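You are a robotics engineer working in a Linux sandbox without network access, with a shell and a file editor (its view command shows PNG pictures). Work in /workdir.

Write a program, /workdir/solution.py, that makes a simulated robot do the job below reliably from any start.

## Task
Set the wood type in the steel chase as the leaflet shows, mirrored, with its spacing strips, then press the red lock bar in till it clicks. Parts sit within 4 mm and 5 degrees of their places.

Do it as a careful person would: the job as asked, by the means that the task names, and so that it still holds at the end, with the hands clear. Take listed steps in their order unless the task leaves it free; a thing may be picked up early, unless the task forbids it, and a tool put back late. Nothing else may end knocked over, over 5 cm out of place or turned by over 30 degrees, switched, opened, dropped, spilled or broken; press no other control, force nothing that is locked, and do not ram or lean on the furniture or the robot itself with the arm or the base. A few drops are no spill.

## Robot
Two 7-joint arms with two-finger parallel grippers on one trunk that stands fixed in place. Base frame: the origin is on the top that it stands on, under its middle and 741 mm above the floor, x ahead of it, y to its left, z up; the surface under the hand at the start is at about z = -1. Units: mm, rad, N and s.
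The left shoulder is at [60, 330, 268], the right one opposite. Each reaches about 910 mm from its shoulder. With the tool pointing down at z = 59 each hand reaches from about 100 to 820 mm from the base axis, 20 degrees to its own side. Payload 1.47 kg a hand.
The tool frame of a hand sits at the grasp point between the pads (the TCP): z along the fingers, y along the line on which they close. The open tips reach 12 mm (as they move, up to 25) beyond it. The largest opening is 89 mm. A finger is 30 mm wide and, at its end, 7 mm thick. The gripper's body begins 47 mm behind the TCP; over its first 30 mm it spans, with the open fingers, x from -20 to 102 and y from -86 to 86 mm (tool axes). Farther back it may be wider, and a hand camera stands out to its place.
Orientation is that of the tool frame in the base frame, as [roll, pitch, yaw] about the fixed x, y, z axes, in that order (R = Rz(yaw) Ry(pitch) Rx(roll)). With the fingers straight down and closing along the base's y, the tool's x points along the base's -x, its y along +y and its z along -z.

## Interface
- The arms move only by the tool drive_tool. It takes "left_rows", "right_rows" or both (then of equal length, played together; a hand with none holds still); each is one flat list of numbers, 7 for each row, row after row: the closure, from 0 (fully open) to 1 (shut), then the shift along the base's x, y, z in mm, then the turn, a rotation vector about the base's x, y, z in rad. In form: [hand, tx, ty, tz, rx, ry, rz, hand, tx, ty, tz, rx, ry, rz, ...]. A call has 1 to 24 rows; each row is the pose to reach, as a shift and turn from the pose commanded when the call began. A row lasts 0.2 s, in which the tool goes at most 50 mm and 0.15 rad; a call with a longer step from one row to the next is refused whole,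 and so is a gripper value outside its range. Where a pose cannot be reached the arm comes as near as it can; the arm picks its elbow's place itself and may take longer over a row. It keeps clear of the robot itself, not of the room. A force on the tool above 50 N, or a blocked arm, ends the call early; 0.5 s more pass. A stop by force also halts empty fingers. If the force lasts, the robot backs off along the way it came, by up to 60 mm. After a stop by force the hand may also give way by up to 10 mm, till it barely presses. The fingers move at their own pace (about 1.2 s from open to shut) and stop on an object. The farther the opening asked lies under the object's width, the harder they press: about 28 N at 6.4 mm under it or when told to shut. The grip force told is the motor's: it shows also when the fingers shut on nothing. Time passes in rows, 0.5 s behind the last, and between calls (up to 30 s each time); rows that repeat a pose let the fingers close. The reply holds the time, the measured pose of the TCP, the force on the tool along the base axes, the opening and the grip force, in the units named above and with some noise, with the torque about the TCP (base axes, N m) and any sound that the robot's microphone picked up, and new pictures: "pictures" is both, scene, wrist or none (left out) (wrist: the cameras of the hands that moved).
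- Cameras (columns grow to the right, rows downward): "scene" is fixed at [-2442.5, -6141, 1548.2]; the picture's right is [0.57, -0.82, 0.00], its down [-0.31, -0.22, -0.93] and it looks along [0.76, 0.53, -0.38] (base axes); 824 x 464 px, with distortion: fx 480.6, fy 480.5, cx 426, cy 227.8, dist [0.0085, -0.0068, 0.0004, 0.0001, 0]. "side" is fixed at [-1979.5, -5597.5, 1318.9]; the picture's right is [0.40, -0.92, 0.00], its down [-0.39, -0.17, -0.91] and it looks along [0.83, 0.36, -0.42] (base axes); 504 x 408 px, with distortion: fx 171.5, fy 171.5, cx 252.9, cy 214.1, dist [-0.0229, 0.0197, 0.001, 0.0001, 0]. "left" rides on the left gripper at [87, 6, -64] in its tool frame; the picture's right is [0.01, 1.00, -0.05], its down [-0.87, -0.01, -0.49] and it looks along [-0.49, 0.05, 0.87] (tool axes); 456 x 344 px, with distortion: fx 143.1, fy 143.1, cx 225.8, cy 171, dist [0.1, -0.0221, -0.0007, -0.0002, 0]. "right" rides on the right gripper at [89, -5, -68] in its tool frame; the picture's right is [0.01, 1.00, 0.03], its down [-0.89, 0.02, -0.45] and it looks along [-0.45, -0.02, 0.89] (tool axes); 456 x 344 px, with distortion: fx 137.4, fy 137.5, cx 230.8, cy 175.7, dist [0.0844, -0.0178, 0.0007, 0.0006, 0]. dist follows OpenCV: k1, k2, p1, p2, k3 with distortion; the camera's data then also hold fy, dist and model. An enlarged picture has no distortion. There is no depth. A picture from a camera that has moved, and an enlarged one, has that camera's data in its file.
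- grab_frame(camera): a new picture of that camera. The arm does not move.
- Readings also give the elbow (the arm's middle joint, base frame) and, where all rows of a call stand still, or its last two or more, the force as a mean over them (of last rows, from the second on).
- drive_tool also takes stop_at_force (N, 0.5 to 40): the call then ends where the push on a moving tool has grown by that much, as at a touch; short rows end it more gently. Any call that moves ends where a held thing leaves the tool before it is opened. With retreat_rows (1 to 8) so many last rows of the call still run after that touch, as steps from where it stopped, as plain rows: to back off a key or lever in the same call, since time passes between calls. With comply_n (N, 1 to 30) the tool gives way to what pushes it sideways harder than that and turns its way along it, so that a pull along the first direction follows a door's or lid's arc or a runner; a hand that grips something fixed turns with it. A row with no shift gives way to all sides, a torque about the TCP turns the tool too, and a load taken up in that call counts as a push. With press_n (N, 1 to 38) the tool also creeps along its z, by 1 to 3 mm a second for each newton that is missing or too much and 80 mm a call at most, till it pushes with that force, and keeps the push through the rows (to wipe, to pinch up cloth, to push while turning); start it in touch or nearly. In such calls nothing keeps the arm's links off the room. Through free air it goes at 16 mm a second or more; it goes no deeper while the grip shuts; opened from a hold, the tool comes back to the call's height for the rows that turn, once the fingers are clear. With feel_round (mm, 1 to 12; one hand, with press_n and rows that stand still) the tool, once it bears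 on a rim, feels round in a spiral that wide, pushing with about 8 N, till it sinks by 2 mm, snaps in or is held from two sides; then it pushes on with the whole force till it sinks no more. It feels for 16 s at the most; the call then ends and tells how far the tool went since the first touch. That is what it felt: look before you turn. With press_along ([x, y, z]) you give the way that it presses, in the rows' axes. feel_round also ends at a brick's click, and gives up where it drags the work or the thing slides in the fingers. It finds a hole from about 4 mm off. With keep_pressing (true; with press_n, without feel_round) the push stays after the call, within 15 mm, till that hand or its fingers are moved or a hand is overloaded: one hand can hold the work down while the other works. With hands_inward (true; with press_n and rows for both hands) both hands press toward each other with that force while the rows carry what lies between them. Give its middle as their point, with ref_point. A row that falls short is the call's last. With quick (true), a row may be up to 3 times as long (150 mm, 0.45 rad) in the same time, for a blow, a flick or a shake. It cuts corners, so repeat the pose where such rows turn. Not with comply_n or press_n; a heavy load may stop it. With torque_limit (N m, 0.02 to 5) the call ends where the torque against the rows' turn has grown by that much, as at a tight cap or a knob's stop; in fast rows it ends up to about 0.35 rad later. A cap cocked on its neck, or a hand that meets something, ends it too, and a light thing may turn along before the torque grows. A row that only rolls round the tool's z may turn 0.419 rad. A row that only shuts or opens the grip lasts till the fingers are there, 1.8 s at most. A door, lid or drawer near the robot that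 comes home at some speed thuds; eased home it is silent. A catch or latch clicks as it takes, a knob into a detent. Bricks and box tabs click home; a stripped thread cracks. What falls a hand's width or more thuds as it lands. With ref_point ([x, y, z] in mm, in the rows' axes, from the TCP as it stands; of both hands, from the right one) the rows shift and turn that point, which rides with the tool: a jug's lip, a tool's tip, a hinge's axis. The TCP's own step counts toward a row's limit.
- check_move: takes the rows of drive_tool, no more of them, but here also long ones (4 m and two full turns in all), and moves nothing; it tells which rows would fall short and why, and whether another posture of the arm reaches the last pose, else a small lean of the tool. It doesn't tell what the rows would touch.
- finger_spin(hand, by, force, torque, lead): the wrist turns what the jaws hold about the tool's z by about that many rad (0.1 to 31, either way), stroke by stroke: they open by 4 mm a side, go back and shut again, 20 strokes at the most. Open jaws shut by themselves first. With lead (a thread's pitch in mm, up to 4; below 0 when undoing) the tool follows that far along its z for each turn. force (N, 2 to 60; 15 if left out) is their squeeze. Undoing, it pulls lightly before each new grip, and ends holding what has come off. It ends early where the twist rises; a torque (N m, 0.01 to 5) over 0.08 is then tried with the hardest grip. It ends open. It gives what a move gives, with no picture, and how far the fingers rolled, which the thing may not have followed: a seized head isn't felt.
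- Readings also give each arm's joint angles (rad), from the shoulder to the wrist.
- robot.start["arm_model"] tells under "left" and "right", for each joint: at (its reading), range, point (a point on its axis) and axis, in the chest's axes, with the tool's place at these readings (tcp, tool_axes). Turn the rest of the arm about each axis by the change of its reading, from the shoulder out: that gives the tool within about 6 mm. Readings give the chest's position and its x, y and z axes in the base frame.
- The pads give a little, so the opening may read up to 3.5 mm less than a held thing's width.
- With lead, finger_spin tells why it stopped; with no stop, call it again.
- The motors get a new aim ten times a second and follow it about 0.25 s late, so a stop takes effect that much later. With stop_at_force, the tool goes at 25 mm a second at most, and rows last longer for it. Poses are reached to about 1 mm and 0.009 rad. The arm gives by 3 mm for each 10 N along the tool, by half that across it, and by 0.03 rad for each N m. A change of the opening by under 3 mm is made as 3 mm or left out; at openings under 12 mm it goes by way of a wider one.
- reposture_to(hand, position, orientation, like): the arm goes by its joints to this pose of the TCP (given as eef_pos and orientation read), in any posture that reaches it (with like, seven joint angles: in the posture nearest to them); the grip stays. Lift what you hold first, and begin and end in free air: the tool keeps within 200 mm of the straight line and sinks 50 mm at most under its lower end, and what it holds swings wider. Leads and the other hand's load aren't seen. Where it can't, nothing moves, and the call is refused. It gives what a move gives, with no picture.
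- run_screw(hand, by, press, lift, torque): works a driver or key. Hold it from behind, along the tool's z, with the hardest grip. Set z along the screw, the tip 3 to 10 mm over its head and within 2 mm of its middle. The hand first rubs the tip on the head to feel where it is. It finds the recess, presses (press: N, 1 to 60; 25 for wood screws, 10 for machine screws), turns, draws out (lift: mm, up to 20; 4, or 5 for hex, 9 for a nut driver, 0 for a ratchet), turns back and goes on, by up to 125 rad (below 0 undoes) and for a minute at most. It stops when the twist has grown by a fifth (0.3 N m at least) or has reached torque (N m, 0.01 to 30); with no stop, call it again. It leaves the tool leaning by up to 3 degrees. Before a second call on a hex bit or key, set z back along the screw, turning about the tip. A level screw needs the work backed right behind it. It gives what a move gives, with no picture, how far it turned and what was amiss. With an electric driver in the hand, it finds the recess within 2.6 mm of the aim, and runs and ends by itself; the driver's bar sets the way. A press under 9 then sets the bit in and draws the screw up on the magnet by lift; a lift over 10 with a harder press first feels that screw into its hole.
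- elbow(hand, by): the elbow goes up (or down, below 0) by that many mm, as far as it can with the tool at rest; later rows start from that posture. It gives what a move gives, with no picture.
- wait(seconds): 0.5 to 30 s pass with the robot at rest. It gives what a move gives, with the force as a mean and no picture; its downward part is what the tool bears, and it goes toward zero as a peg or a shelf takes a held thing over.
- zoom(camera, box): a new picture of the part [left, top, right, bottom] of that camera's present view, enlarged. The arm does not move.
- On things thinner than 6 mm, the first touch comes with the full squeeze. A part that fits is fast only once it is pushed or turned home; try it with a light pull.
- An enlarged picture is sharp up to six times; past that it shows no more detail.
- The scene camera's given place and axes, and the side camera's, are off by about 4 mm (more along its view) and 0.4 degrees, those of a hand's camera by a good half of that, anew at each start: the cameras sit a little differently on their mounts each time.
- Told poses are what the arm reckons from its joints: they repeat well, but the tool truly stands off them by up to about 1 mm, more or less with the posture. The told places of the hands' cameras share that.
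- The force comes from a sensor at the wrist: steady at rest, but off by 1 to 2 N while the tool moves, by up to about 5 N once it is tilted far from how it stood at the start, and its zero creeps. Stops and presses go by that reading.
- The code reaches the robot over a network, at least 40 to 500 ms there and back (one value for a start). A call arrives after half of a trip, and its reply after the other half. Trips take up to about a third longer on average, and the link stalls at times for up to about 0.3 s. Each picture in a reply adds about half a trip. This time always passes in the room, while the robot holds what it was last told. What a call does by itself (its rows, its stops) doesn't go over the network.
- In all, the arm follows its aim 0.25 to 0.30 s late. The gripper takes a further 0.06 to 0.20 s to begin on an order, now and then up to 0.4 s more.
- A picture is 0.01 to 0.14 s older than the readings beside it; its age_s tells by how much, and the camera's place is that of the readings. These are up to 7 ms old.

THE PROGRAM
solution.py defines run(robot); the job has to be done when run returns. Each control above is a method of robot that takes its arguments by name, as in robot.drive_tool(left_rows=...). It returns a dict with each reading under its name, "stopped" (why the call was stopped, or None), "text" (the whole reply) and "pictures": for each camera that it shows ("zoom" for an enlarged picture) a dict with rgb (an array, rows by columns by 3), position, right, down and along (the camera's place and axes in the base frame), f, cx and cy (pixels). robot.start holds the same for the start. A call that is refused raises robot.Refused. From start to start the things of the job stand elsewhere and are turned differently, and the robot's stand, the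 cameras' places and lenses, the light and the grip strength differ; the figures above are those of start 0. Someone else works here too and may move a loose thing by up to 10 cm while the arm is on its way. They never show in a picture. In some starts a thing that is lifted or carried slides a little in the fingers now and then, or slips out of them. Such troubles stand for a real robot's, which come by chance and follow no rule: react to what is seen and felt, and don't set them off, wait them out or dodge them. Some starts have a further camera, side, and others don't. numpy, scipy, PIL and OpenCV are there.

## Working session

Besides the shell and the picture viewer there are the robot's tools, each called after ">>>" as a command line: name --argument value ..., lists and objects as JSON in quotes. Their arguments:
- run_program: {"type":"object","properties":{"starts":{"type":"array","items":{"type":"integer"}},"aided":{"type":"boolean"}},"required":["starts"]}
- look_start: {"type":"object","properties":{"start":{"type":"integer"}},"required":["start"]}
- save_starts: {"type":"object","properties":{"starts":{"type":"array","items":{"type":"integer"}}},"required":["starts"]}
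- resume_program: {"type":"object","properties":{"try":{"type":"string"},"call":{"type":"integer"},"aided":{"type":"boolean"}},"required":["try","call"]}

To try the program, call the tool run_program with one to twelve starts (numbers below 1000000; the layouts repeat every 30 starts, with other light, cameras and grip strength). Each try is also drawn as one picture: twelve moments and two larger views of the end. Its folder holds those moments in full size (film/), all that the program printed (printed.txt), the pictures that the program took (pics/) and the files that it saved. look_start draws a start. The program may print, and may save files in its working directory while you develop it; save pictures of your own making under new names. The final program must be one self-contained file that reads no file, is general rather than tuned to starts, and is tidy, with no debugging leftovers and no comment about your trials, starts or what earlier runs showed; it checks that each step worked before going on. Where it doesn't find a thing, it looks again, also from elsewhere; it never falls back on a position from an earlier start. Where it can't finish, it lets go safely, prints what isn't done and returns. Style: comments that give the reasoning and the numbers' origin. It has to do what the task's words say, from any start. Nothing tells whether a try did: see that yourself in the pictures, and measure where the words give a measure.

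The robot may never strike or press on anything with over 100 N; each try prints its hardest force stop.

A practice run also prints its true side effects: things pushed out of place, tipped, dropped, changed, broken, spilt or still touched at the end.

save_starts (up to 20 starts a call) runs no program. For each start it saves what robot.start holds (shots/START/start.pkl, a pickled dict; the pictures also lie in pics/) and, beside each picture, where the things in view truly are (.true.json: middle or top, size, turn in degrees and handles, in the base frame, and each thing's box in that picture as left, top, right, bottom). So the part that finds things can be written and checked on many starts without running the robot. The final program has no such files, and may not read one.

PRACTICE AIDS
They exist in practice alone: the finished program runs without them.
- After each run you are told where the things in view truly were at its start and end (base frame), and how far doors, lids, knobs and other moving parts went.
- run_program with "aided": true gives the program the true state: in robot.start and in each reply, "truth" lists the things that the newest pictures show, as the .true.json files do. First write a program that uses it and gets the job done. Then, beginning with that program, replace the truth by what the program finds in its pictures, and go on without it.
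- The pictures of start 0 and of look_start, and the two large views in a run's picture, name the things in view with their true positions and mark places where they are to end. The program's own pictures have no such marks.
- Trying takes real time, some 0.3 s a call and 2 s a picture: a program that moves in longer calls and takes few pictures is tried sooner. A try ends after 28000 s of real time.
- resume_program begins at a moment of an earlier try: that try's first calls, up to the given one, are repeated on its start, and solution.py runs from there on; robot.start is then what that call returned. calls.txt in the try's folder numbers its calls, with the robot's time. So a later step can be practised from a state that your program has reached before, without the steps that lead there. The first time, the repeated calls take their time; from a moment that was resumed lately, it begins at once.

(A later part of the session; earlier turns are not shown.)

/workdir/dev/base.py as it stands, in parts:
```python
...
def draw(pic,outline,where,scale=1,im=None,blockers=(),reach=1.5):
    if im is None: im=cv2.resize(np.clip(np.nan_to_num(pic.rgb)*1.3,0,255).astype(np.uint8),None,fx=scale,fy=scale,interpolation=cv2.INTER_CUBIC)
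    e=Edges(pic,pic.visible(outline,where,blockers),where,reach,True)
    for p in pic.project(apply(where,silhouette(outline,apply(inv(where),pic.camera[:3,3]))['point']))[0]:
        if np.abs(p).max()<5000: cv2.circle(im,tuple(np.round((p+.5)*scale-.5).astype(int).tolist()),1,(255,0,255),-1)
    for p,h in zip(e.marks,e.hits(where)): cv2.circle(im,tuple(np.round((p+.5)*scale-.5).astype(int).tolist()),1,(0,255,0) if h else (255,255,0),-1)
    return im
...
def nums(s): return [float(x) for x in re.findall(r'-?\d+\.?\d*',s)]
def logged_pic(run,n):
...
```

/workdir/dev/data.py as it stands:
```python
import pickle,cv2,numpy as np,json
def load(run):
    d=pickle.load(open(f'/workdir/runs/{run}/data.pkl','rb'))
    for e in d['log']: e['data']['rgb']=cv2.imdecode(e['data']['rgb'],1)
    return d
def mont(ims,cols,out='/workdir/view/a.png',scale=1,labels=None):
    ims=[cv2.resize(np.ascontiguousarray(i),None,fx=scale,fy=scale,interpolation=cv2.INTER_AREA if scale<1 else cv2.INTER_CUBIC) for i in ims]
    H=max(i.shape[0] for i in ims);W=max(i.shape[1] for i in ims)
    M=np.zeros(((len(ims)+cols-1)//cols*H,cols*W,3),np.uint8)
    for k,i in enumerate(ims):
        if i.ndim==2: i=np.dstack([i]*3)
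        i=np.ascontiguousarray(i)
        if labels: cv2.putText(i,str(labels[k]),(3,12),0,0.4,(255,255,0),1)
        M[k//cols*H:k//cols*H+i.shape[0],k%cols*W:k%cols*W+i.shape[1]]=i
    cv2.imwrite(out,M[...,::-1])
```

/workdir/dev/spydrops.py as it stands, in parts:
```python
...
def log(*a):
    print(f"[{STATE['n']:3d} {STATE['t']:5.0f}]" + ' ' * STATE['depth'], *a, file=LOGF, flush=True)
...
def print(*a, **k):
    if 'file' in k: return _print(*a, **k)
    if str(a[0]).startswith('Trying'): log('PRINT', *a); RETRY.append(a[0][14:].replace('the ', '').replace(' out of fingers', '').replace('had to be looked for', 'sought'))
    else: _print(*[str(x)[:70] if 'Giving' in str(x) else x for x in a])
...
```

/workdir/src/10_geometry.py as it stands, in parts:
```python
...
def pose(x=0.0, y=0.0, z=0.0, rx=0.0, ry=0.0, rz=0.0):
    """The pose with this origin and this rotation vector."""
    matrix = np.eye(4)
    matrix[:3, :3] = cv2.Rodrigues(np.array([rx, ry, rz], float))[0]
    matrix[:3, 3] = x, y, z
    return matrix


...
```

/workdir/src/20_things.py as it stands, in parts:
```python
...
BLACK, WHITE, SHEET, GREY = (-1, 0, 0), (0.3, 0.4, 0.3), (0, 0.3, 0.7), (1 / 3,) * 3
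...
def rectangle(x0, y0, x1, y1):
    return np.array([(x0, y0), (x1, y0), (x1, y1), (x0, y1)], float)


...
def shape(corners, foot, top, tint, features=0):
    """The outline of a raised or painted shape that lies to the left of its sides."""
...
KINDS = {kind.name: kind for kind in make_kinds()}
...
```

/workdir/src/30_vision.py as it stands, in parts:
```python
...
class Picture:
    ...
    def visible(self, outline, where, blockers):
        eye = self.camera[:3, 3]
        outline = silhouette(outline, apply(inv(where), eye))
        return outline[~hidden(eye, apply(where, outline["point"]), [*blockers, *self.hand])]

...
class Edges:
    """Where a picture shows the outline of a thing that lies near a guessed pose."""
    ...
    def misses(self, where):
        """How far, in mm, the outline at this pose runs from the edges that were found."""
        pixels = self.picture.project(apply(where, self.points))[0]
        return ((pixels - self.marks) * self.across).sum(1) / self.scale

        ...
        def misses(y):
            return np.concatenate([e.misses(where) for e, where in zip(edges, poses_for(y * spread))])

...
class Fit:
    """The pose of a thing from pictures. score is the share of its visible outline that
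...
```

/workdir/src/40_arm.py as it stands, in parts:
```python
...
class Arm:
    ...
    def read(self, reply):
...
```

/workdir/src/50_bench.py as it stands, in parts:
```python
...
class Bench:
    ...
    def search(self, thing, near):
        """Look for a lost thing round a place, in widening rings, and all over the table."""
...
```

```bash
cd /workdir && cat src/30_vision.py
```

```text
# --------------------------------------------------------------------------------------
# Pictures, and fitting a thing's outlines to them
# --------------------------------------------------------------------------------------

def camera_pose(data):
    matrix = pose(*data["position"])
    axes = np.array([data["right"], data["down"], data["along"]]).T
    matrix[:3, :3] = Rotation.from_matrix(axes).as_matrix()
    return matrix


class Picture:
    """Enlarged tiles taken from one place, joined and white-balanced."""

    def __init__(self, tiles, arm):
        self.arm = arm
        self.told = camera_pose(tiles[-1])
        self.hand = hand_boxes(self.told @ inv(arm.mount), arm.gap)
        self.f = max(tile["f"] for tile in tiles)
        centres = [np.array([tile["cx"], tile["cy"]]) * self.f / tile["f"] for tile in tiles]
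        self.centre = np.max(centres, 0)
        size = np.max([np.array(tile["rgb"].shape[1::-1]) * self.f / tile["f"] - centre
                       for tile, centre in zip(tiles, centres)], 0) + self.centre
        size = tuple(np.round(size).astype(int).tolist())
        self.rgb = np.full((size[1], size[0], 3), np.nan, np.float32)
        for tile, centre in zip(tiles, centres):
            warp = np.c_[np.eye(2) * self.f / tile["f"], self.centre - centre]
            rgb = cv2.warpAffine(tile["rgb"].astype(np.float32), warp, size, borderValue=(np.nan,) * 3)
            new, old = np.isfinite(rgb[..., 0]), np.isfinite(self.rgb[..., 0])
            if (new & old).sum() > 100:  # each tile has an exposure of its own
                rgb *= (self.rgb[new & old].mean(0) + 1) / (rgb[new & old].mean(0) + 1)
            self.rgb[new] = rgb[new]
        # Table, chase, paper and robot are all grey, and they fill most of any picture.
        pixels = self.rgb[::4, ::4].reshape(-1, 3) + 1
        grey = pixels[(pixels.max(1) < 1.45 * pixels.min(1)) & (pixels.min(1) > 30) & (pixels.max(1) < 250)]
        if len(grey) > 100:
            self.rgb /= np.median(grey / grey.mean(1, keepdims=True), 0)
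        light = self.rgb.mean(2)
        self.light = cv2.blur(np.nan_to_num(light), (61, 61)) / (cv2.blur(np.float32(light >= 0), (61, 61)) + 1e-6)

    @property
    def camera(self):
        return self.told @ self.arm.mount_error

    def project(self, points):
        """Pixels of points, and the pixels that a millimetre takes there."""
        seen = apply(inv(self.camera), points)
        scale = self.f / np.maximum(seen[..., 2], 1.0)
        return seen[..., :2] * scale[..., None] + self.centre, scale

    def visible(self, outline, where, blockers):
        eye = self.camera[:3, 3]
        outline = silhouette(outline, apply(inv(where), eye))
        return outline[~hidden(eye, apply(where, outline["point"]), [*blockers, *self.hand])]

    def trace(self, outline, where):
        """An outline's pixels and scales, and its directions along and outward."""
        pixels, scale = self.project(apply(where, outline["point"]))
        along, outward = (self.project(apply(where, outline["point"] + 0.3 * way))[0] - pixels
                          for way in (outline["along"], outline["faces"][:, 0]))
        along /= norm(along, axis=1, keepdims=True) + 1e-9
        across = along[:, ::-1] * [1, -1]
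        return pixels, scale, along, across * np.sign((outward * across).sum(1, keepdims=True))

    def sample(self, pixels, image=None):
        """Colours at a grid of pixels; not a number outside the picture."""
        image = self.rgb if image is None else image
        if not pixels.size:
            return np.zeros(pixels.shape[:2] + image.shape[2:])
        pixels = np.clip(pixels, -9, 9000).astype(np.float32)
        return cv2.remap(image, pixels, None, cv2.INTER_LINEAR, borderValue=(np.nan,) * 3)

    def tinted(self, tint, most=0.5):
        """How much more of a tint there is at each pixel than in the grey around. A sheet fills
        its own surroundings, but is brighter than the exposure makes the table (about 110).
        Wood is told from red paint by its share of green, and metal from both by its darkest colour."""
        if tuple(tint) == SHEET:
            return np.clip((self.rgb @ np.float32(tint) - 120) / 100, 0, 0.7)
        if tuple(tint) == GREY:
            return self.rgb.min(2) / (self.light + 15) - 0.4
        rgb = np.minimum(self.rgb, self.rgb[..., [1, 1, 2]]) if tuple(tint) == WOOD else self.rgb
        return np.clip((rgb @ np.float32(tint) - self.light * float(sum(tint))) / (self.light + 15), -most, most)


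class Edges:
    """Where a picture shows the outline of a thing that lies near a guessed pose."""

    def __init__(self, picture, outline, where, reach, glare):
        self.picture = picture
        pixels, scale, along, across = picture.trace(outline, where)
        spacing = np.maximum(reach * scale, 2.5) / 8
        line = pixels[:, None] + (np.arange(-12, 13) * spacing[:, None])[..., None] * across[:, None]
        width = (np.maximum(0.5 * scale, 0.7)[:, None] * along)[:, None]
        rgb = np.mean([picture.sample(line + k * width) for k in (-1, -0.5, 0, 0.5, 1)], 0)
        seen = np.isfinite(rgb).all((1, 2))
        rgb = np.nan_to_num(rgb / (rgb.mean((1, 2), keepdims=True) + 15))
        change = (rgb[:, :-4] + rgb[:, 1:-3] - rgb[:, 3:-1] - rgb[:, 4:]) / 2
        # Where a top may glare white, a change of brightness counts a little as well.
        grey = np.where((outline["tint"] == GREY).all(1, keepdims=True), 1, 0.3 * glare)
        fall = np.maximum((change * outline["tint"][:, None]).sum(2), grey * np.abs(change.mean(2)))
        steps, rows = np.arange(-10, 11), np.arange(len(outline))[:, None]
        peak = 2 + np.argmax((fall * (1 - (steps / 12) ** 2))[:, 2:-2], 1)[:, None]
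        weight = np.maximum(fall - 0.5 * fall[rows, peak], 0)
        hill = np.cumsum(weight == 0, 1)
        weight *= hill == hill[rows, peak]
        offset = weight @ steps / (weight.sum(1) + 1e-9) * spacing
        # Samples closer than the blur see only a part of an edge's contrast.
        strong = fall[rows, peak][:, 0] > 0.07 * np.minimum(spacing, 1)

        found = seen & strong
        self.features, self.counts = outline["feature"][found], np.bincount(outline["feature"][seen], minlength=6)
        self.points, self.scale, self.across = outline["point"][found], scale[found], across[found]
        self.marks = (pixels + offset[:, None] * across)[found]

    def misses(self, where):
        """How far, in mm, the outline at this pose runs from the edges that were found."""
        pixels = self.picture.project(apply(where, self.points))[0]
        return ((pixels - self.marks) * self.across).sum(1) / self.scale

    def hits(self, where):
        return np.abs(self.misses(where)) < np.maximum(0.6, 0.9 / self.scale)


def adjust(pictures, outline, poses_for, spread, reaches, blockers=(), glare=False):
    """Fit unknowns, each expected within its spread of zero, so that the outline at the
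    poses poses_for(unknowns) lies on the edges of the pictures. The search for edges
    narrows through reaches (mm); stray edges are weighted down."""
    spread = np.array(spread, float)
    x = np.zeros(len(spread))
    outlines = [picture.visible(outline, where, blockers) for picture, where in zip(pictures, poses_for(x))]
    for reach in reaches:
        edges = [Edges(*view, reach, glare) for view in zip(pictures, outlines, poses_for(x * spread))]

        def misses(y):
            return np.concatenate([e.misses(where) for e, where in zip(edges, poses_for(y * spread))])

        base = misses(x)
        slopes = np.array([(misses(x + 0.01 * unit) - base) / 0.01 for unit in np.eye(len(x))]).T
        step = np.zeros(len(x))
        for width in (1, 0.5, 0.3, 0.2):
            weight = 4 / (1 + ((base + slopes @ step) / (width * reach)) ** 2)
            normal = slopes.T * weight
            step = np.linalg.solve(normal @ slopes + np.eye(len(x)), -normal @ base - x)
        x += step
    return x * spread, edges


FLAT = (5, 5, 0, 0, 0, 0.1)  # spreads of shift and turn for a thing that lies on a known level


class Fit:
    """The pose of a thing from pictures. score is the share of its visible outline that
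    lies on an edge, weakest the same for the worst of its features, evidence the count of
    hits less misses, and seen the share of its outline that is in the best view."""

    def __init__(self, pictures, outline, guess, spread=FLAT, reaches=(5, 3, 1.5), blockers=(), glare=False):
        self.change, edges = adjust(pictures, outline, lambda x: [guess @ pose(*x)] * len(pictures),
                                    spread, reaches, blockers, glare)
        self.where = guess @ pose(*self.change)
        hits = sum(np.bincount(e.features[e.hits(self.where)], minlength=6) for e in edges)
        counts = sum(e.counts for e in edges)
        self.evidence = 2 * hits.sum() - counts.sum()
        self.score = hits.sum() / max(counts.sum(), 20)
        self.weakest = (hits / np.maximum(counts, 1))[:5][counts[:5] >= 5].min(initial=self.score)
        self.seen = max(e.counts.sum() for e in edges) / (len(outline) / 2)
        # Wrong letters and wood grain reach a score of about 0.6, or miss a feature.
        self.worth = self.seen * max(self.score - 0.6, 0) / 0.4 * min(1, 0.2 + 2 * self.weakest)



def likely_places(pictures, kind, level, count):
    """Up to count poses at which the pictures, laid out as a map, are most like the key of
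    a thing that lies on this level: tinted just inside its outline, and not just outside."""
    key, cell = moved(kind.key, inv(kind.key_middle)), 1.2 + kind.grain / 2.5
    eye = np.mean([picture.camera[:3, 3] for picture in pictures], 0)
    frame = pose(*eye[:2], level + kind.key_middle[2, 3], rz=yaw_of(pictures[0].camera))
    extent = 1.5 * eye[2] + max(apart(picture.camera, frame) for picture in pictures)
    steps = np.arange(-extent, extent, cell)
    grid = apply(frame, np.stack(np.meshgrid(steps, steps, 0), -1)[:, :, 0])
    maps = np.array([picture.sample(picture.project(grid)[0], picture.tinted(key["tint"][0]))
                     for picture in pictures])
    # What stands above or below the level shifts from view to view, and fades in the sum.
    plan = np.nansum(maps, 0) / np.sqrt(np.maximum(np.isfinite(maps).sum(0), 1))
    plan = cv2.GaussianBlur(np.float32(plan), (0, 0), kind.grain / cell / 2)
    x, y, width, height = cv2.boundingRect(cv2.dilate(np.uint8(np.abs(plan) > 0.2), np.ones((7, 7))))
    if not width:
        return []
    plan, grid = plan[y:y + height, x:x + width], grid[y:y + height, x:x + width]

    radius = norm(key["point"], axis=1).max()
    size = int((radius + kind.grain) / cell) + 1
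    turns = np.linspace(0, kind.period, int(kind.period * radius / (2.5 + kind.grain)) + 1, endpoint=False)
    answers = []
    for turn in turns:
        stencil = np.zeros((2 * size + 1,) * 2, np.float32)
        for sign in (1, -1):
            points = apply(pose(rz=turn), key["point"] - sign * kind.grain * key["faces"][:, 0])
            columns, rows = np.round(points[:, :2] / cell).astype(int).T + size
            np.add.at(stencil, (rows, columns), sign / len(key))
        answers.append(cv2.filter2D(plan, -1, stencil, borderType=cv2.BORDER_CONSTANT))
    answers = np.array(answers)
    best = answers.max(0)
    peaks = sorted(zip(*np.nonzero((best > 0.08) & (best == cv2.dilate(best, np.ones((11, 11)))))),
                   key=lambda peak: -best[peak])
    # A key may not tell which way round its thing is.
    return [[pose(*grid[row, column], rz=turns[answers[:, row, column].argmax()] + yaw_of(frame) + half)
             @ inv(kind.key_middle) for half in np.arange(0, kind.period, np.pi)] for row, column in peaks[:count]]


def likely_poses(pictures, kind, seeds, place, solids):
    """Poses in any attitude at which the pictures are most like a part that has fallen onto the
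    solids near a place on the table. Random poses, half of them flat, are varied for as long
    as that makes their outlines more tinted inside and less outside, and lets them rest on
    something. That finds the body; its ways up and the seeds then compete in the same manner."""
    rng = np.random.default_rng(0)
    outline = moved(kind.outline[::3], inv(kind.middle))
    points, faces = outline["point"], outline["faces"]
    on_body, grey = outline["feature"] > 0, (outline["tint"] == GREY).all(1)
    tints = outline["tint"][[on_body.argmax(), on_body.argmin()]]
    images = [cv2.GaussianBlur(np.dstack([picture.tinted(tint, 1) for tint in tints]), (0, 0), 1.5)
              for picture in pictures]
    inner = np.array(list(itertools.product(*(np.linspace(-x, x, int(x / 8) + 2) for x in kind.size / 2 - 3))))
    levers = np.sqrt((kind.size ** 2).sum() - kind.size ** 2) / 2
    heights, origin = np.full((701, 701), place[2, 3], np.float32), place[:2, 3] - 350  # a map with 1 mm cells
    for corners in sorted((apply(frame, CUBE * half) for frame, half, _ in solids), key=lambda at: at[:, 2].max()):
        cv2.fillConvexPoly(heights, cv2.convexHull(np.int32(corners[:, :2] - origin)), corners[:, 2].max())

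    def placed(poses, local):
        return local @ poses[:, :3, :3].transpose(0, 2, 1) + poses[:, None, :3, 3]

    def sunk(poses):
        inside = placed(poses, inner)
        cells = np.int32(inside[..., :2] - origin).clip(0, 700)
        return (heights[cells[..., 1], cells[..., 0]] - inside[..., 2]).max(1) + 3

    def rate(poses, depth):
        outward = np.where(on_body[:, None], depth * faces.sum(1), kind.grain * faces[:, 0])
        sides = [placed(poses, points + sign * outward) for sign in (-1, 1)]
        total = 0
        for picture, image in zip(pictures, images):
            eyes = np.einsum("nji,nj->ni", poses[:, :3, :3], picture.camera[:3, 3] - poses[:, :3, 3])
            first, second = (eyes @ faces[:, i].T > (faces[:, i] * points).sum(1) for i in (0, 1))
            shows = (first != second) & (on_body | (eyes[:, 2:] > points[:, 2]))
            samples = np.array([picture.sample(picture.project(side)[0], image) for side in sides])
            inside, outside = np.where(on_body, samples[..., 0], samples[..., 1])
            # Even pale wood has a tint of 0.25, and a stronger edge is no likelier the right one.
            step = np.where(grey, np.abs(inside - outside), inside - outside)
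            merit = step.clip(0, 0.25) - (0.25 * on_body - inside).clip(0, 0.25)
            total += (np.nan_to_num(merit) * shows).mean(1)
        return total / len(pictures) - 0.003 * (np.abs(sunk(poses)) - 3).clip(0)

    def shaken(poses, shift, turn):
        changes = np.tile(np.eye(4), (len(poses), 1, 1))
        changes[:, :3, :3] = Rotation.from_rotvec(rng.normal(size=(len(poses), 3)) * turn).as_matrix()
        changes[:, :3, 3] = rng.normal(size=(len(poses), 3)) * shift
        return poses @ changes

    def best(poses, depth, count, spacing):
        rates = np.concatenate([rate(some, depth) for some in np.array_split(poses, len(poses) // 1000 + 1)])
        chosen = []
        for _ in range(count):
            chosen.append(poses[rates.argmax()])
            rates[norm((poses - chosen[-1])[:, :3, 3], axis=1) <= spacing] -= 1
        return np.array(chosen)

    def climb(poses, scatters):
        for scatter in scatters:
            sizes = np.tile(np.linspace(0, scatter, 30), len(poses))[:, None]
            trials = shaken(poses.repeat(30, 0), sizes, sizes / levers)
            poses = trials[rate(trials, 1 + scatter / 2).reshape(-1, 30).argmax(1) + 30 * np.arange(len(poses))]
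        return poses

    count = 20000
    poses = shaken(np.tile(place, (count, 1, 1)), (55, 55, 0), (0, 0, 9))
    poses = poses @ rng.choice([way for way in WAYS_UP if kind.name in TYPE or abs(way[2, 0]) < 0.5], count)
    poses = shaken(poses, 0, np.linspace(-15, 15, count).clip(0)[:, None] / levers)
    poses[:, 2, 3] += sunk(poses)
    poses = best(climb(best(poses, 6, 60, 5), (8, 8, 6, 5, 4, 3)), 2, 4, 12)
    poses = np.array([found @ way for found in poses for way in WAYS_UP] + [seed @ kind.middle for seed in seeds])
    return list(best(climb(poses, (5, 5, 4, 4, 3, 3, 2, 2, 1)), 1.5, 20, 0.7) @ inv(kind.middle))


def contrast(pictures, outline, poses):
    """For each pose, how much more tinted the pictures are 15 mm inside an outline than outside."""
    total = 0
    for picture in pictures:
        image = picture.tinted(outline["tint"][0])
        inside, outside = (picture.sample(picture.project([apply(where, outline["point"] + way * outline["faces"][:, 0])
                                                           for where in poses])[0], image) for way in (-15, 15))
        total += np.nansum(inside - outside, 1)
    return total


def sightings(pictures, kind, level):
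    """Where things of a kind are seen, as (evidence, pose). Views that agree add up;
    a look-alike that isn't on the table seems to be elsewhere in each."""
    if kind.name == "leaflet":  # too large for one view, and its key is just like the table's edge
        poses = sum(likely_places(pictures, kind, level, 50), [pose()])
        best = poses[np.argmax(contrast(pictures, kind.outline[::2], poses))]
        candidates = [(picture, [best]) for picture in pictures]
    else:
        candidates = [(picture, ways) for picture in pictures for ways in likely_places([picture], kind, level, 4)]
    fits = [max((Fit([picture], kind.outline, way, (5, 5, 2, 0, 0, 0.1), (2 * kind.grain, kind.grain, 2, 1.5))
                 for way in ways), key=lambda fit: fit.worth) for picture, ways in candidates]
    return [(fit.worth + sum(other.worth for other in fits if apart(fit.where, other.where) < 18), fit.where)
            for fit in fits if fit.worth > 0]
```

```bash
cd /workdir && ls; ls runs 2>/dev/null | tail -12; cat dev/lg; cd dev; W=170 ./lg 021_start15 300 420 | head -150
```

```text
dev
pics
runs
shots
solution.py
src
start0
view
020_start15
020_start16
020_start17
020_start9
021_start12
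021_start15
021_start16
021_start17
021_start18
021_start19
021_start23
021_start34
#!/bin/bash
# lg run [from [to]] : compact log
awk -v a=${2:-0} -v b=${3:-99999} '{n=substr($0,2,4)+0; if ($0 ~ /^\[/ && n>=a && n<=b) print}' /workdir/runs/$1/log.txt | sed 's/stops so far.*//' | grep -v 'off aim' | grep -v '\. repos.*gap [0-9.]* *$' | sed 's/  */ /g; s/\[ /[/g' | cut -c1-${W:-200}
[303 494] recognised; missing []
[303 494] inspected brown strip True [321.23 -104.05 16.39] [1402. 759. 954.] lean 1.52 score 0.73 ev 90 seen 1.00 err [-6.43 -11.78 -1.29] 0.2deg tilt 88
[303 494] pick brown strip
[303 494] grip right tilt 1.57 width 12.0 gap 25.0 [0. 0. 13.]
[304 498] . drive r 2 [321.9 -90.7 165.9] F [-0.1 -0.4 0.1] gap 24.8 
[306 501] sight r brown strip [321.01 -105.36 16.08] [1403. 758. 952.] score 0.87 weak 0.87 seen 0.76 err [-6.66 -13.1 -1.59] 0.1deg tilt 88 MISFIT [-57.44 -43.63 16.11 -
[307 506] . drive r 19 [325. -107.3 46.4] F [-0.3 -0.5 0.2] gap 24.8 
[308 508] . drive r 2 [325. -107.3 46.3] F [-0.4 -0.3 0.3] gap 11.9 
[309 508] held brown strip tips [-0.05 5.46 6.28] axis [-151.07 -988.52] yaw -151 score 0.82 weak 0.82 seen 0.41 err [-6.96 -13.29 -1.98] -0.2deg tilt 88
[310 510] . drive r 5 [324.1 -105. 88.6] F [-0.3 -0.5 0. ] gap 11.9 
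[310 510] set_aside right
[313 513] held brown strip tips [0. 5.73 5.87] axis [-136.04 -990.7 ] yaw -136 score 0.86 weak 0.86 seen 0.34 err [-10.77 -11.8 -1.23] -0.6deg tilt 53
[314 517] . drive r 18 [514.1 -184.6 32.6] F [-0.3 -0.8 0.1] gap 11.9 
[315 519] . drive r 2 [514.2 -184.9 32.6] F [-0.1 -0.9 0.2] gap 24.1 
[316 520] . drive r 5 [506.1 -171.8 74.6] F [-0.3 -0.5 -0.1] gap 24.1 
[316 520] pick brown strip
[316 520] grip right tilt 0.0 width 20 gap 33 [0 0 3]
[319 525] . drive r 2 [524.5 -199.8 66. ] F [-0.2 -0.3 0. ] gap 33.3 
[320 525] search brown strip 
[320 525] inspect brown strip 
[329 536] recognised; missing []
[329 536] inspected brown strip True [543.08 -196.17 6.24] [-1482. -615. 615.] lean 1.57 score 0.81 ev 129 seen 0.95 err [0.83 1.07 0.02] 0.1deg tilt 90
[329 536] TROUBLE sight the brown strip had to be looked for
[329 536] TROUBLE pick the brown strip had to be looked for
[329 536] PRINT Trying again: the brown strip had to be looked for.
[329 536] pick brown strip
[329 536] grip right tilt 1.57 width 12.0 gap 25.0 [0. 0. 13.]
[330 540] . drive r 2 [524.8 -199.9 166.5] F [-0.3 -0.2 0. ] gap 25.2 
[332 543] sight r brown strip [542.67 -196.69 5.72] [-1482. -616. 615.] score 0.97 weak 0.96 seen 0.76 err [0.42 0.55 -0.28] 0.1deg tilt 90 
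[333 548] . drive r 19 [538. -191.9 33.2] F [0. -0.4 -0.1] gap 25.2 
[334 550] . drive r 2 [538.1 -191.8 33.4] F [-0.4 -0.4 0.3] gap 11.9 
[335 550] held brown strip tips [-1.4 -6.45 6.83] axis [117.52 993.07] yaw -118 score 1.00 weak 1.00 seen 0.30 err [1.12 -0.02 -4.09] -0.0deg tilt 89
[336 551] . drive r 5 [538.6 -192.1 76.2] F [-0.4 -0.2 -0.1] gap 11.9 
[336 551] set_aside right
[339 554] held brown strip tips [-0.03 -4.14 5.46] axis [38.06 999.28] yaw -38 score 0.97 weak 0.97 seen 0.41 err [-0.58 1.73 -1.91] 1.1deg tilt 126
[340 559] . drive r 19 [536.8 -213.2 32.1] F [-0.6 -0.5 0.1] gap 11.9 
[341 560] . drive r 2 [536.8 -213.2 32. ] F [-0.6 -0.5 0.2] gap 24.1 
[342 562] . drive r 5 [547.3 -224.7 73.9] F [0. -0.4 0.4] gap 24.1 
[342 562] pick brown strip
[342 562] grip right tilt 0.0 width 20 gap 33 [0 0 3]
[345 566] . drive r 2 [525.1 -199.7 66.5] F [0. -0.5 0.2] gap 33.3 
[346 566] search brown strip 
[346 566] inspect brown strip 
[355 576] recognised; missing []
[355 576] inspected brown strip True [516.9 -191.54 6.24] [-718. 1769. -1769.] lean 1.58 score 0.82 ev 141 seen 0.99 err [0.08 0.16 -0.42] 0.2deg tilt 90
[355 576] TROUBLE sight the brown strip had to be looked for
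[355 576] TROUBLE pick the brown strip had to be looked for
[355 576] PRINT Trying again: the brown strip had to be looked for.
[355 576] pick brown strip
[355 576] grip right tilt 1.57 width 12.0 gap 25.0 [0. 0. 13.]
[356 580] . drive r 2 [525.2 -200. 166.5] F [0.1 -0.1 0.5] gap 25.2 
[358 584] sight r brown strip [516.19 -192.15 5.77] [-718. 1769. -1768.] score 0.97 weak 0.96 seen 0.76 err [-0.63 -0.45 -0.23] 0.2deg tilt 90 
[359 589] . drive r 19 [520.5 -196.7 33.4] F [-0.1 -0.2 0.5] gap 25.2 
[360 591] . drive r 2 [520.5 -196.7 33.5] F [0. -0.2 0.4] gap 11.9 
[361 591] held brown strip tips [0.2 -2.9 6.15] axis [24.79 999.69] yaw 25 score 1.00 weak 1.00 seen 0.30 err [-0.5 -0.43 -0.31] -0.0deg tilt 90
[362 592] . drive r 5 [520.4 -196.9 75.1] F [-0.4 -0.3 0. ] gap 11.9 
[362 592] set_aside right
[365 596] held brown strip tips [0.25 -4.09 6.35] axis [8.2 999.97] yaw 8 score 1.00 weak 1.00 seen 0.30 err [0.19 -0.83 -1.91] 0.4deg tilt 53
[366 600] . drive r 17 [512.9 -188.1 31.9] F [-0.1 -0.4 0. ] gap 11.9 
[367 602] . drive r 2 [512.9 -187.9 32. ] F [-0.2 -0.6 -0.1] gap 24.1 
[368 603] . drive r 5 [502.2 -177.1 74.2] F [-0.2 -0.7 -0.5] gap 24.1 
[368 603] pick brown strip
[368 603] grip right tilt 0.0 width 20 gap 33 [0 0 3]
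[371 608] . drive r 2 [524.9 -199.6 66.3] F [-0.3 -0.4 0. ] gap 33.3 
[372 608] search brown strip 
[372 608] inspect brown strip 
[381 618] recognised; missing []
[381 618] inspected brown strip True [524.07 -197.54 6.24] [1483. 611. 611.] lean 1.57 score 0.81 ev 128 seen 0.88 err [0.3 0.21 -0.28] -0.2deg tilt 90
[381 618] TROUBLE sight the brown strip had to be looked for
[381 618] TROUBLE pick the brown strip had to be looked for
[381 618] PRINT Trying again: the brown strip had to be looked for.
[381 618] pick brown strip
[381 618] grip right tilt 1.57 width 12.0 gap 25.0 [0. 0. 13.]
[382 622] . drive r 2 [525.1 -199.8 166.1] F [0.2 -0.3 0.3] gap 25.2 
[384 626] sight r brown strip [523.78 -197.75 5.57] [1483. 611. 613.] score 1.00 weak 1.00 seen 0.76 err [0.01 -0. -0.43] -0.1deg tilt 90 
[385 630] . drive r 19 [528. -201.8 33.2] F [-0.4 -0.2 0.2] gap 25.2 
[386 632] . drive r 2 [527.9 -201.9 33.3] F [-0.1 -0.1 0.1] gap 11.9 
[387 632] held brown strip tips [0.5 2.55 6.09] axis [-20.93 -999.78] yaw -21 score 1.00 weak 1.00 seen 0.30 err [-0.54 -0.18 -0.17] -0.4deg tilt 90
[388 633] . drive r 5 [527.8 -202. 75.5] F [-0.2 0.2 -0.1] gap 11.9 
[388 633] set_aside right
[391 639] held brown strip tips [0.15 3.8 5.96] axis [1.92 -1000. ] yaw 2 score 1.00 weak 1.00 seen 0.30 err [-0.86 0.53 -1.28] -0.6deg tilt 53
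[392 643] . drive r 17 [537. -212.4 31.6] F [0.5 -0.1 0.5] gap 11.9 
[393 644] . drive r 2 [537. -212.5 31.6] F [0.3 -0.2 0.7] gap 24.1 
[394 646] . drive r 5 [547.9 -223.4 74.3] F [-0.3 -0.4 0. ] gap 24.1 
[394 646] pick brown strip
[394 646] grip right tilt 0.0 width 20 gap 33 [0 0 3]
[397 652] . drive r 2 [525.5 -200.3 66.2] F [-0.1 -0.6 0. ] gap 33.3 
[398 652] sight r brown strip [525. -200. -3.76] [-0. -0. -2356.] score 0.49 weak 0.00 seen 0.93 err [2. -2. -3.76] 0.0deg tilt 90 
[399 657] . drive r 19 [524.9 -200.1 23.6] F [-0.3 -0.6 0. ] gap 33.3 
[400 658] . drive r 2 [524.9 -200.1 23.6] F [-0.4 -0.5 0. ] gap 11.9 
[401 660] . drive r 2 [524.9 -200.1 23.6] F [-0.2 -0.5 0. ] gap 33.3 
[402 661] . drive r 5 [525. -200.3 65.9] F [-0.2 -0.2 0.1] gap 33.3 
[402 661] TROUBLE pick the fingers missed the brown strip
[402 661] PRINT Trying again: the fingers missed the brown strip.
[402 661] pick brown strip
[402 661] grip right tilt 0.0 width 20 gap 33 [0 0 3]
[404 662] search brown strip 
[404 662] inspect brown strip 
[413 672] recognised; missing []
[413 672] inspected brown strip True [529.18 -203.55 6.24] [729. -1760. -1760.] lean 1.57 score 0.94 ev 192 seen 1.00 err [-0.06 0.69 -0.37] 0.0deg tilt 90
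[413 672] TROUBLE sight the brown strip had to be looked for
[413 672] TROUBLE pick the brown strip had to be looked for
[413 672] PRINT Trying again: the brown strip had to be looked for.
[413 672] pick brown strip
[413 672] grip right tilt 1.57 width 12.0 gap 25.0 [0. 0. 13.]
[414 676] . drive r 2 [525.2 -199.7 166. ] F [-0.6 -0.4 0.2] gap 25.2 
[416 680] sight r brown strip [528.99 -204.15 5.55] [728. -1761. -1761.] score 1.00 weak 1.00 seen 0.76 err [-0.24 0.1 -0.45] -0.1deg tilt 90 
[417 685] . drive r 19 [524.8 -200.4 33.7] F [-0.3 0. -0.1] gap 25.2 
[418 687] . drive r 2 [524.7 -200.4 33.7] F [-0.4 -0.1 0.1] gap 11.9 
[419 687] held brown strip tips [0.14 3.85 5.83] axis [1.89 -1000. ] yaw -2 score 1.00 weak 1.00 seen 0.32 err [-0.28 -0.21 -1.07] -0.1deg tilt 90
[420 688] . drive r 5 [525. -199.9 75.6] F [-0.4 -0.5 -0.4] gap 11.9 
[420 688] set_aside right
```

```bash
cd /workdir/dev; W=190 ./lg 021_start34 750 800 | head -60; cat base.py | head -120; cat t20.py
```

```text
[755 1259] REVIEWED g+0.5-0.3 b-0.3-0.7 Y+0.2-0.6 R+0.2-0.3 R+0.2+0.0 U+0.3+0.0 C+0.2+0.4 b+0.4-0.2 s+0.7-0.7 K+0.8-0.5 E+0.9-0.1 E+1.5-0.2 W+1.9-0.8
[755 1259] pick lock bar
[755 1259] grip right tilt 0.0 width 12 gap 20 [0 -4 15]
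[756 1262] . drive r 2 [234.7 -128. 162.8] F [-0.3 0.1 -0.4] gap 20.0 
[759 1268] sight r lock bar [528.4 -510.68 -7.11] [0. 0. -1657.] score 0.80 weak 0.39 seen 0.93 err [0.4 0.31 0.39] -179.9deg tilt 0 
[759 1268] TROUBLE pick the lock bar lies otherwise than it seemed
[759 1268] PRINT Trying again: the lock bar lies otherwise than it seemed.
[759 1268] pick lock bar
[759 1268] grip right tilt 0.0 width 12 gap 20 [0 -4 15]
[761 1272] sight r lock bar [528.25 -510.81 -7.34] [-1. 1. 1484.] score 0.90 weak 0.72 seen 0.86 err [0.25 0.21 0.16] 0.0deg tilt 0 
[761 1272] TROUBLE pick the lock bar lies otherwise than it seemed
[761 1272] PRINT Trying again: the lock bar lies otherwise than it seemed.
[761 1272] pick lock bar
[761 1272] grip right tilt 0.0 width 12 gap 20 [0 -4 15]
[763 1277] sight r lock bar [528.25 -510.95 -7.51] [1. -1. 1485.] score 0.83 weak 0.50 seen 0.87 err [0.25 0.03 -0.01] 0.1deg tilt 0 
[764 1282] . drive r 19 [532.5 -511.2 32.3] F [-0.1 0. -0.3] gap 20.0 
[765 1284] . drive r 2 [532.5 -511.1 32.3] F [0. 0.3 -0.4] gap 12.1 
[766 1284] held lock bar tips [0.67 -4.32 15.48] axis [-32.77 1.06] yaw 7 score 0.76 weak 0.53 seen 0.60 err [0.11 -0.15 -0.62] -0.1deg tilt 0
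[767 1285] . drive r 5 [532.6 -511.3 74.6] F [-0.5 0.5 -1.8] gap 12.1 
[767 1285] set_in right lock bar
[771 1291] sight r chase [235.4 -127.85 -7.24] [-1. 5. -3126.] score 0.94 weak 0.94 seen 0.77 err [0.4 0.13 -0.24] -1.1deg tilt 0 
[772 1291] held lock bar tips [1.05 -4.08 14.99] axis [-37.97 2.52] yaw 11 score 0.86 weak 0.71 seen 0.59 err [0.67 0.18 -0.98] -0.2deg tilt 1
[773 1298] . drive r 24 [222.8 -62.6 39.8] F [-0.2 0.2 -0.3] gap 12.1 
[774 1299] . drive r 2 [222.5 -62. 39.5] F [-0.4 1.1 0.1] gap 19.6 
[775 1301] . drive r 5 [221.5 -62.1 81.5] F [0.1 0.2 -0.3] gap 19.6 
[776 1301] sight r chase [235.42 -128.01 -7.46] [1. 5. -3124.] score 0.91 weak 0.91 seen 0.81 err [0.41 -0.03 -0.46] -1.0deg tilt 0 
[777 1301] sight r lock bar [223.37 -65.73 -2.6 ] [1. 1. -3122.] score 0.82 weak 0.50 seen 0.84 err [0.36 0.27 -0.1 ] 0.1deg tilt 0 MISFIT [0.96 -1.5 0.65 0.14 0.17]
[777 1301] lock
[778 1303] . drive r 2 [221.6 -62.3 81.3] F [-0.1 0.6 0.1] gap 0.0 
[780 1304] sight r chase [235.48 -128.04 -7.19] [1. 6. -3125.] score 0.93 weak 0.93 seen 0.83 err [0.48 -0.07 -0.19] -1.0deg tilt 0 
[781 1308] . drive r 16 [223.7 -61.8 47.7] F [0. 0.4 -0.3] gap 0.0 
[782 1311] . drive r 19 [223.8 -61.9 43.4] F [-0.2 0.2 0.1] gap 0.0 stopped in row 13: the force
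[783 1315] . drive r 15 [224.3 -61.2 42.1] F [-8.1 -12. 38.1] gap 0.0 heard: snap
[784 1317] . drive r 8 [222.5 -62.6 81.5] F [-0.5 0.2 -0.4] gap 0.0 
[784 1317] stand_down
[784 1317] park right
[787 1324] real 1408 cpu 104
import sys,glob,types
sys.path.insert(0,'/workdir/dev')
from data import *
for f in sorted(glob.glob('/workdir/src/*.py')): exec(compile(open(f).read(),f,'exec'))
np.set_printoptions(suppress=True,precision=2,linewidth=200)
def arms_for(run):
    s=int(run.split('start')[1]); f=f'/workdir/runs/{run}/start.pkl'; st=pickle.load(open(f if glob.glob(f) else f'/workdir/shots/{s}/start.pkl','rb'))
    r=types.SimpleNamespace(start=st)
    return {n:Arm(r,n) for n in('left','right')}
def tpose(t): return pose(t['centre'][0],t['centre'][1],t['foot_top_z'][0],rz=np.radians(t['yaw']))
def draw(pic,outline,where,scale=1,im=None,blockers=(),reach=1.5):
    if im is None: im=cv2.resize(np.clip(np.nan_to_num(pic.rgb)*1.3,0,255).astype(np.uint8),None,fx=scale,fy=scale,interpolation=cv2.INTER_CUBIC)
    e=Edges(pic,pic.visible(outline,where,blockers),where,reach,True)
    for p in pic.project(apply(where,silhouette(outline,apply(inv(where),pic.camera[:3,3]))['point']))[0]:
        if np.abs(p).max()<5000: cv2.circle(im,tuple(np.round((p+.5)*scale-.5).astype(int).tolist()),1,(255,0,255),-1)
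    for p,h in zip(e.marks,e.hits(where)): cv2.circle(im,tuple(np.round((p+.5)*scale-.5).astype(int).tolist()),1,(0,255,0) if h else (255,255,0),-1)
    return im
def survey_pics(run):
    d=load(run);A=arms_for(run)
    L=[e for e in d['log'] if e['tag']=='survey']
    return [Picture([a['data'],b['data']],A[a['arm']]) for a,b in zip(L[::2],L[1::2])],d['truth'],A
def u8(rgb,g=1.3): return np.clip(np.nan_to_num(rgb)*g,0,255).astype(np.uint8)
def kname(t):
    n=t['name']
    if 'letter' in n: return n[-1].upper()
    for k,v in(('star','star'),('green','green strip'),('brown','brown strip'),('lock','lock bar'),('chase','chase'),('leaflet','leaflet'),('tin','tin'),('proof','proof pad')):
        if k in n: return v
def kpose(t): return tpose(t)@pose(rz=np.pi/2*(kname(t)=='green strip'))
def layout(s):
    T={}
    for f in glob.glob(f'/workdir/shots/{s}/pics/*.true.json'):
        j=json.load(open(f))
        for t in (j if isinstance(j,list) else j.get('things',[])):
            if 'centre' in t and kname(t): T[t['name'],tuple(t['centre'])]=t
    return list(T.values())
def tile(run,n):
    p=f'/workdir/runs/{run}/pics/{n:03d}_zoom' if isinstance(n,int) else n[:-5]
    d=json.load(open(p+'.json')); d['rgb']=cv2.imread(p+'.png')[...,::-1].copy(); return d
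def tiles_of(run): return sorted(glob.glob(f'/workdir/runs/{run}/pics/*_zoom.json'))
def run_survey(run):
    A=arms_for(run); F=tiles_of(run)[:28]
    return [Picture([tile(run,a),tile(run,b)],A['left' if i<7 else 'right']) for i,(a,b) in enumerate(zip(F[::2],F[1::2]))],A
def call_tile(run,n):
    """the zoom picture of spy call number n"""
    L=[l for l in open(f'/workdir/runs/{run}/log.txt') if l[0]=='[']
    other={int(l[1:].split()[0]) for l in L if ' . ' in l[:22] or 'REFUSED' in l}
    k=sum(1 for i in range(1,n) if i not in other)
    return tile(run,sorted(tiles_of(run),key=lambda f:int(f.split('/')[-1].split('_')[0]))[k])
import re
def nums(s): return [float(x) for x in re.findall(r'-?\d+\.?\d*',s)]
def logged_pic(run,n):
    A=arms_for(run);last={};arm=None
    for l in open(f'/workdir/runs/{run}/log.txt'):
        if l[0]!='[' or int(l[1:].split()[0])>=n: break
        b=l[11:].split()
        if b[0]=='CAL': v=nums(l[11:]); A[b[1]].mount_error=pose(*v[1:4],*np.array(v[4:7])/1000)
        if b[0]=='.': arm=A['left' if b[2]=='l' else 'right']; arm.gap=float(b[b.index('gap')+1])
        if b[0]=='sight': v=nums(l[l.index('[',11):]); last[l[11:l.index('[',11)].strip()[8:]]=pose(*v[:3],*np.array(v[3:6])/1000)
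    return Picture([call_tile(run,n)],arm),last
def job_at(run,n):
    """the job's state and pictures at the look_round that ended with call n"""
    d=pickle.load(open(f'/workdir/runs/{run}/round{n}.pkl','rb')); s=int(run.split('start')[1])
    f=f'/workdir/runs/{run}/start.pkl'
    st=pickle.load(open(f if glob.glob(f) else f'/workdir/shots/{s}/start.pkl','rb'))
    J=Job(types.SimpleNamespace(start=st)); a=J.arms[d['arm']=='right']; J.busy=a
    for b in J.arms:
        b.table=d['table']; b.tool=b.aim=b.from_polar(b.side*1.9,380,ALOFT,b.side*np.pi/2); b.joints=b.solve(b.tool)[0][0]
    a.mount_error=d['error']; a.gap=d['gap']
    for t,w in zip(J.things,d['wheres']): t.where=w
    for x,(i,o) in zip(J.slots,d['slots']): x.part=None if i is None else J.things[i]; x.offset=o
    L=[l for l in open(f'/workdir/runs/{run}/log.txt') if l[0]=='[']
    other={int(l[1:].split()[0]) for l in L if ' . ' in l[:22] or 'REFUSED' in l}
    Z=[i for i in range(1,n+1) if i not in other][-2*d['count']:]
    pics=[Picture([call_tile(run,i),call_tile(run,j)],a) for i,j in zip(Z[::2],Z[1::2])]
    return J,pics,d
def showfit(J,pic,thing,f,scale=1): return draw(pic,J.outline_of(thing,f.where),f.where,scale,blockers=J.blockers(thing))
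def why(J,arm,joints,in_hand,but=()):
    centres, radii = arm.balls(joints, in_hand); other=J.arms[arm is J.arms[0]]
    oc,orr=other.balls(other.joints[None], hand_balls(other.gap)[:7]); out=[]
    d=norm(centres[:,:,None]-oc[:,None],axis=-1)-radii[:,None]-orr; out.append((d.min()/30,'other',np.unravel_index(d.argmin(),d.shape)))
    d=norm(centres[:,10:,None]-centres[:,None,:5],axis=-1)-radii[10:,None]-radii[:5]; out.append((d.min()/15,'self',np.unravel_index(d.argmin(),d.shape)))
    ob=[(s,15,f'foot{i}') for i,s in enumerate(J.feet())]+[(drum(pose(*other.shoulder[:2]),62,360),45,'column')]+[(s,30 if t.kind.size[2]>40 else 8,t.name) for t in J.lying(*but) for s in t.solids()]
    for s,c,n in ob:
        d=box_distance(centres[:,5:],s)-radii[5:]; i=np.unravel_index(d.argmin(),d.shape); out.append((d.min()/c,n,(i[0],i[1]+5)))
    return [(round(float(a),2),b,tuple(map(int,c))) for a,b,c in sorted(out,key=lambda o:o[0])[:3]]
def empty_job(chase,s=21):
    J=Job(types.SimpleNamespace(start=pickle.load(open(f'/workdir/shots/{s}/start.pkl','rb')))); J.chase.where=chase; J.busy=J.arms[0]
    for b in J.arms:
        b.table=chase[2,3]; b.tool=b.aim=b.from_polar(b.side*1.9,380,ALOFT,b.side*np.pi/2); b.joints=b.solve(b.tool)[0][0]
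    return J
from base import *
run=sys.argv[1]; n=int(sys.argv[2])
J,pics,d=job_at(run,n)
ims=[u8(p.rgb) for p in pics]
mont(ims,1)
for t in d['truth'] or []: 
    if kname(t) in sys.argv[3:]: print(t)
```

```bash
cd /workdir/dev; cat > t30.py <<'E'
from base import *
run='021_start34'
ims=[]
for n,yaw in((759,-1.657),(761,1.484),(763,1.485),(777,-3.122)):
    pic,last=logged_pic(run,n+0)
    w=logged_pic(run,n+1 if n!=777 else 780)[1]['lock bar']
    k=KINDS['lock bar']
    for h in(0,np.pi):
        f=Fit([pic],k.outline,w@pose(rz=h),(5,5,.7,.003,.003,.1),(5,3,1.5,1),glare=True)
        print(n,round(h),f.score,f.evidence,f.weakest)
        ims.append(draw(pic,k.outline,f.where,1))
mont(ims,2)
E
python t30.py; grep -n "def mont" -A8 data.py
```

```text
759 0 0.8333333333333334 76 0.4722222222222222
759 3 0.8333333333333334 76 0.4722222222222222
761 0 0.9029126213592233 83 0.7222222222222222
761 3 0.8349514563106796 69 0.5277777777777778
763 0 0.8269230769230769 68 0.5
763 3 0.7788461538461539 58 0.3611111111111111
777 0 0.8269230769230769 68 0.5
777 3 0.7980769230769231 62 0.4166666666666667
6:def mont(ims,cols,out='/workdir/view/a.png',scale=1,labels=None):
7-    ims=[cv2.resize(np.ascontiguousarray(i),None,fx=scale,fy=scale,interpolation=cv2.INTER_AREA if scale<1 else cv2.INTER_CUBIC) for i in ims]
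8-    H=max(i.shape[0] for i in ims);W=max(i.shape[1] for i in ims)
9-    M=np.zeros(((len(ims)+cols-1)//cols*H,cols*W,3),np.uint8)
10-    for k,i in enumerate(ims):
11-        if i.ndim==2: i=np.dstack([i]*3)
12-        i=np.ascontiguousarray(i)
13-        if labels: cv2.putText(i,str(labels[k]),(3,12),0,0.4,(255,255,0),1)
14-        M[k//cols*H:k//cols*H+i.shape[0],k%cols*W:k%cols*W+i.shape[1]]=i
```

View /workdir/view/a.png

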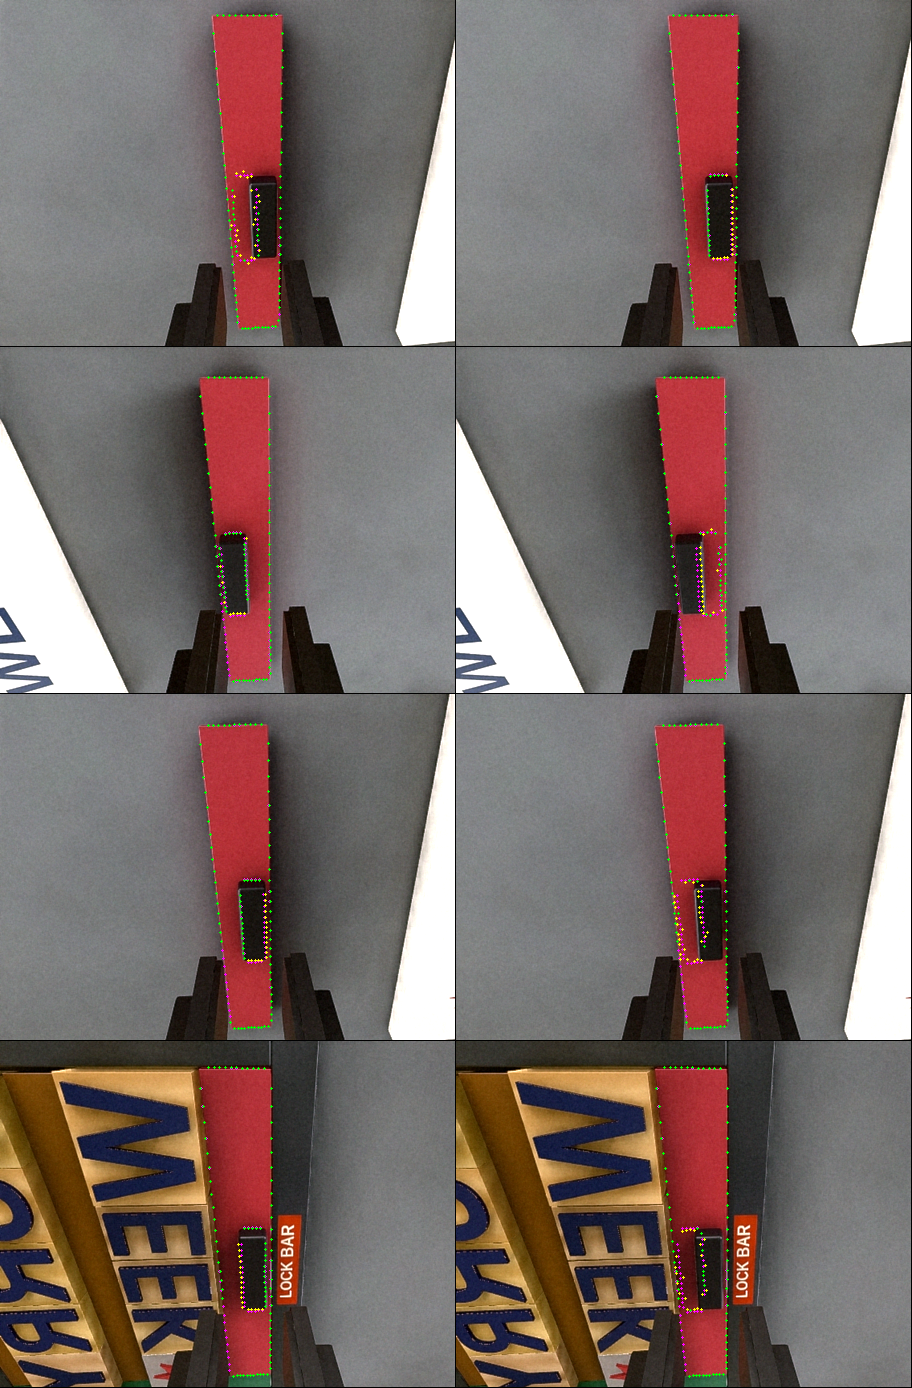

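```bash
cd /workdir/dev; cat > t31.py <<'E'
from base import *
# all logged sights of the lock bar
S=[]
for run in sorted(glob.glob('/workdir/runs/01[5-9]_*')+glob.glob('/workdir/runs/02*_*')):
    run=run.split('/')[-1]
    try: L=open(f'/workdir/runs/{run}/log.txt').read().split('\n')
    except: continue
    for l in L:
        if re.search(r'\] +sight . lock bar',l) and 'tilt 0' in l:
            n=int(l[1:].split()[0]); v=nums(l[l.index('[',11):]); w=pose(*v[:3],*np.array(v[3:6])/1000)
            deg=float(re.search(r'(-?[\d.]+)deg',l).group(1))
            if abs(deg)>90: w=w@pose(rz=np.pi)
            try: pic,last=logged_pic(run,n)
            except Exception as e: print(run,n,e); continue
            S.append((run,n,pic,w,'MISFIT' in l))
pickle.dump([(r,n,w,m) for r,n,p,w,m in S],open('/tmp/locks.pkl','wb'))
print(len(S))
k=KINDS['lock bar']
def test(x0,y0,x1,y1,top,foot=12):
    o=shape(rectangle(x0,y0,x1,y1),foot,top,BLACK); t=0;c=0
    for (r,n,p,w,m),wh in zip(S,W):
        e=Edges(p,p.visible(o,wh,()),wh,1.5,True); t+=np.exp(-(e.misses(wh)/.5)**2).sum(); c+=e.counts.sum()
    return t/c
W=[Fit([p],k.first,w,(5,5,.7,.003,.003,.1),(2.5,1.5,1),glare=True).where for r,n,p,w,m in S]
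x=np.array([-20,-9,20,1,21.,12]);best=test(*x);print(best)
for it in range(3):
    for i in range(5):
        for d in (-1.5,-1,-.5,.5,1,1.5):
            y=x.copy();y[i]+=d;s=test(*y)
            if s>best: best,xb=s,y
        x=xb if 'xb' in dir() else x
    print(x,best)
E
python t31.py
```

```text
70
0.40612374888460523
[-18.5  -9.5  20.    1.5  20.5  12. ] 0.5317445419487127
[-19.   -9.5  19.5   1.5  20.   12. ] 0.5619272654813413
[-19.5  -9.5  19.5   2.   20.   12. ] 0.5912866527301633
```

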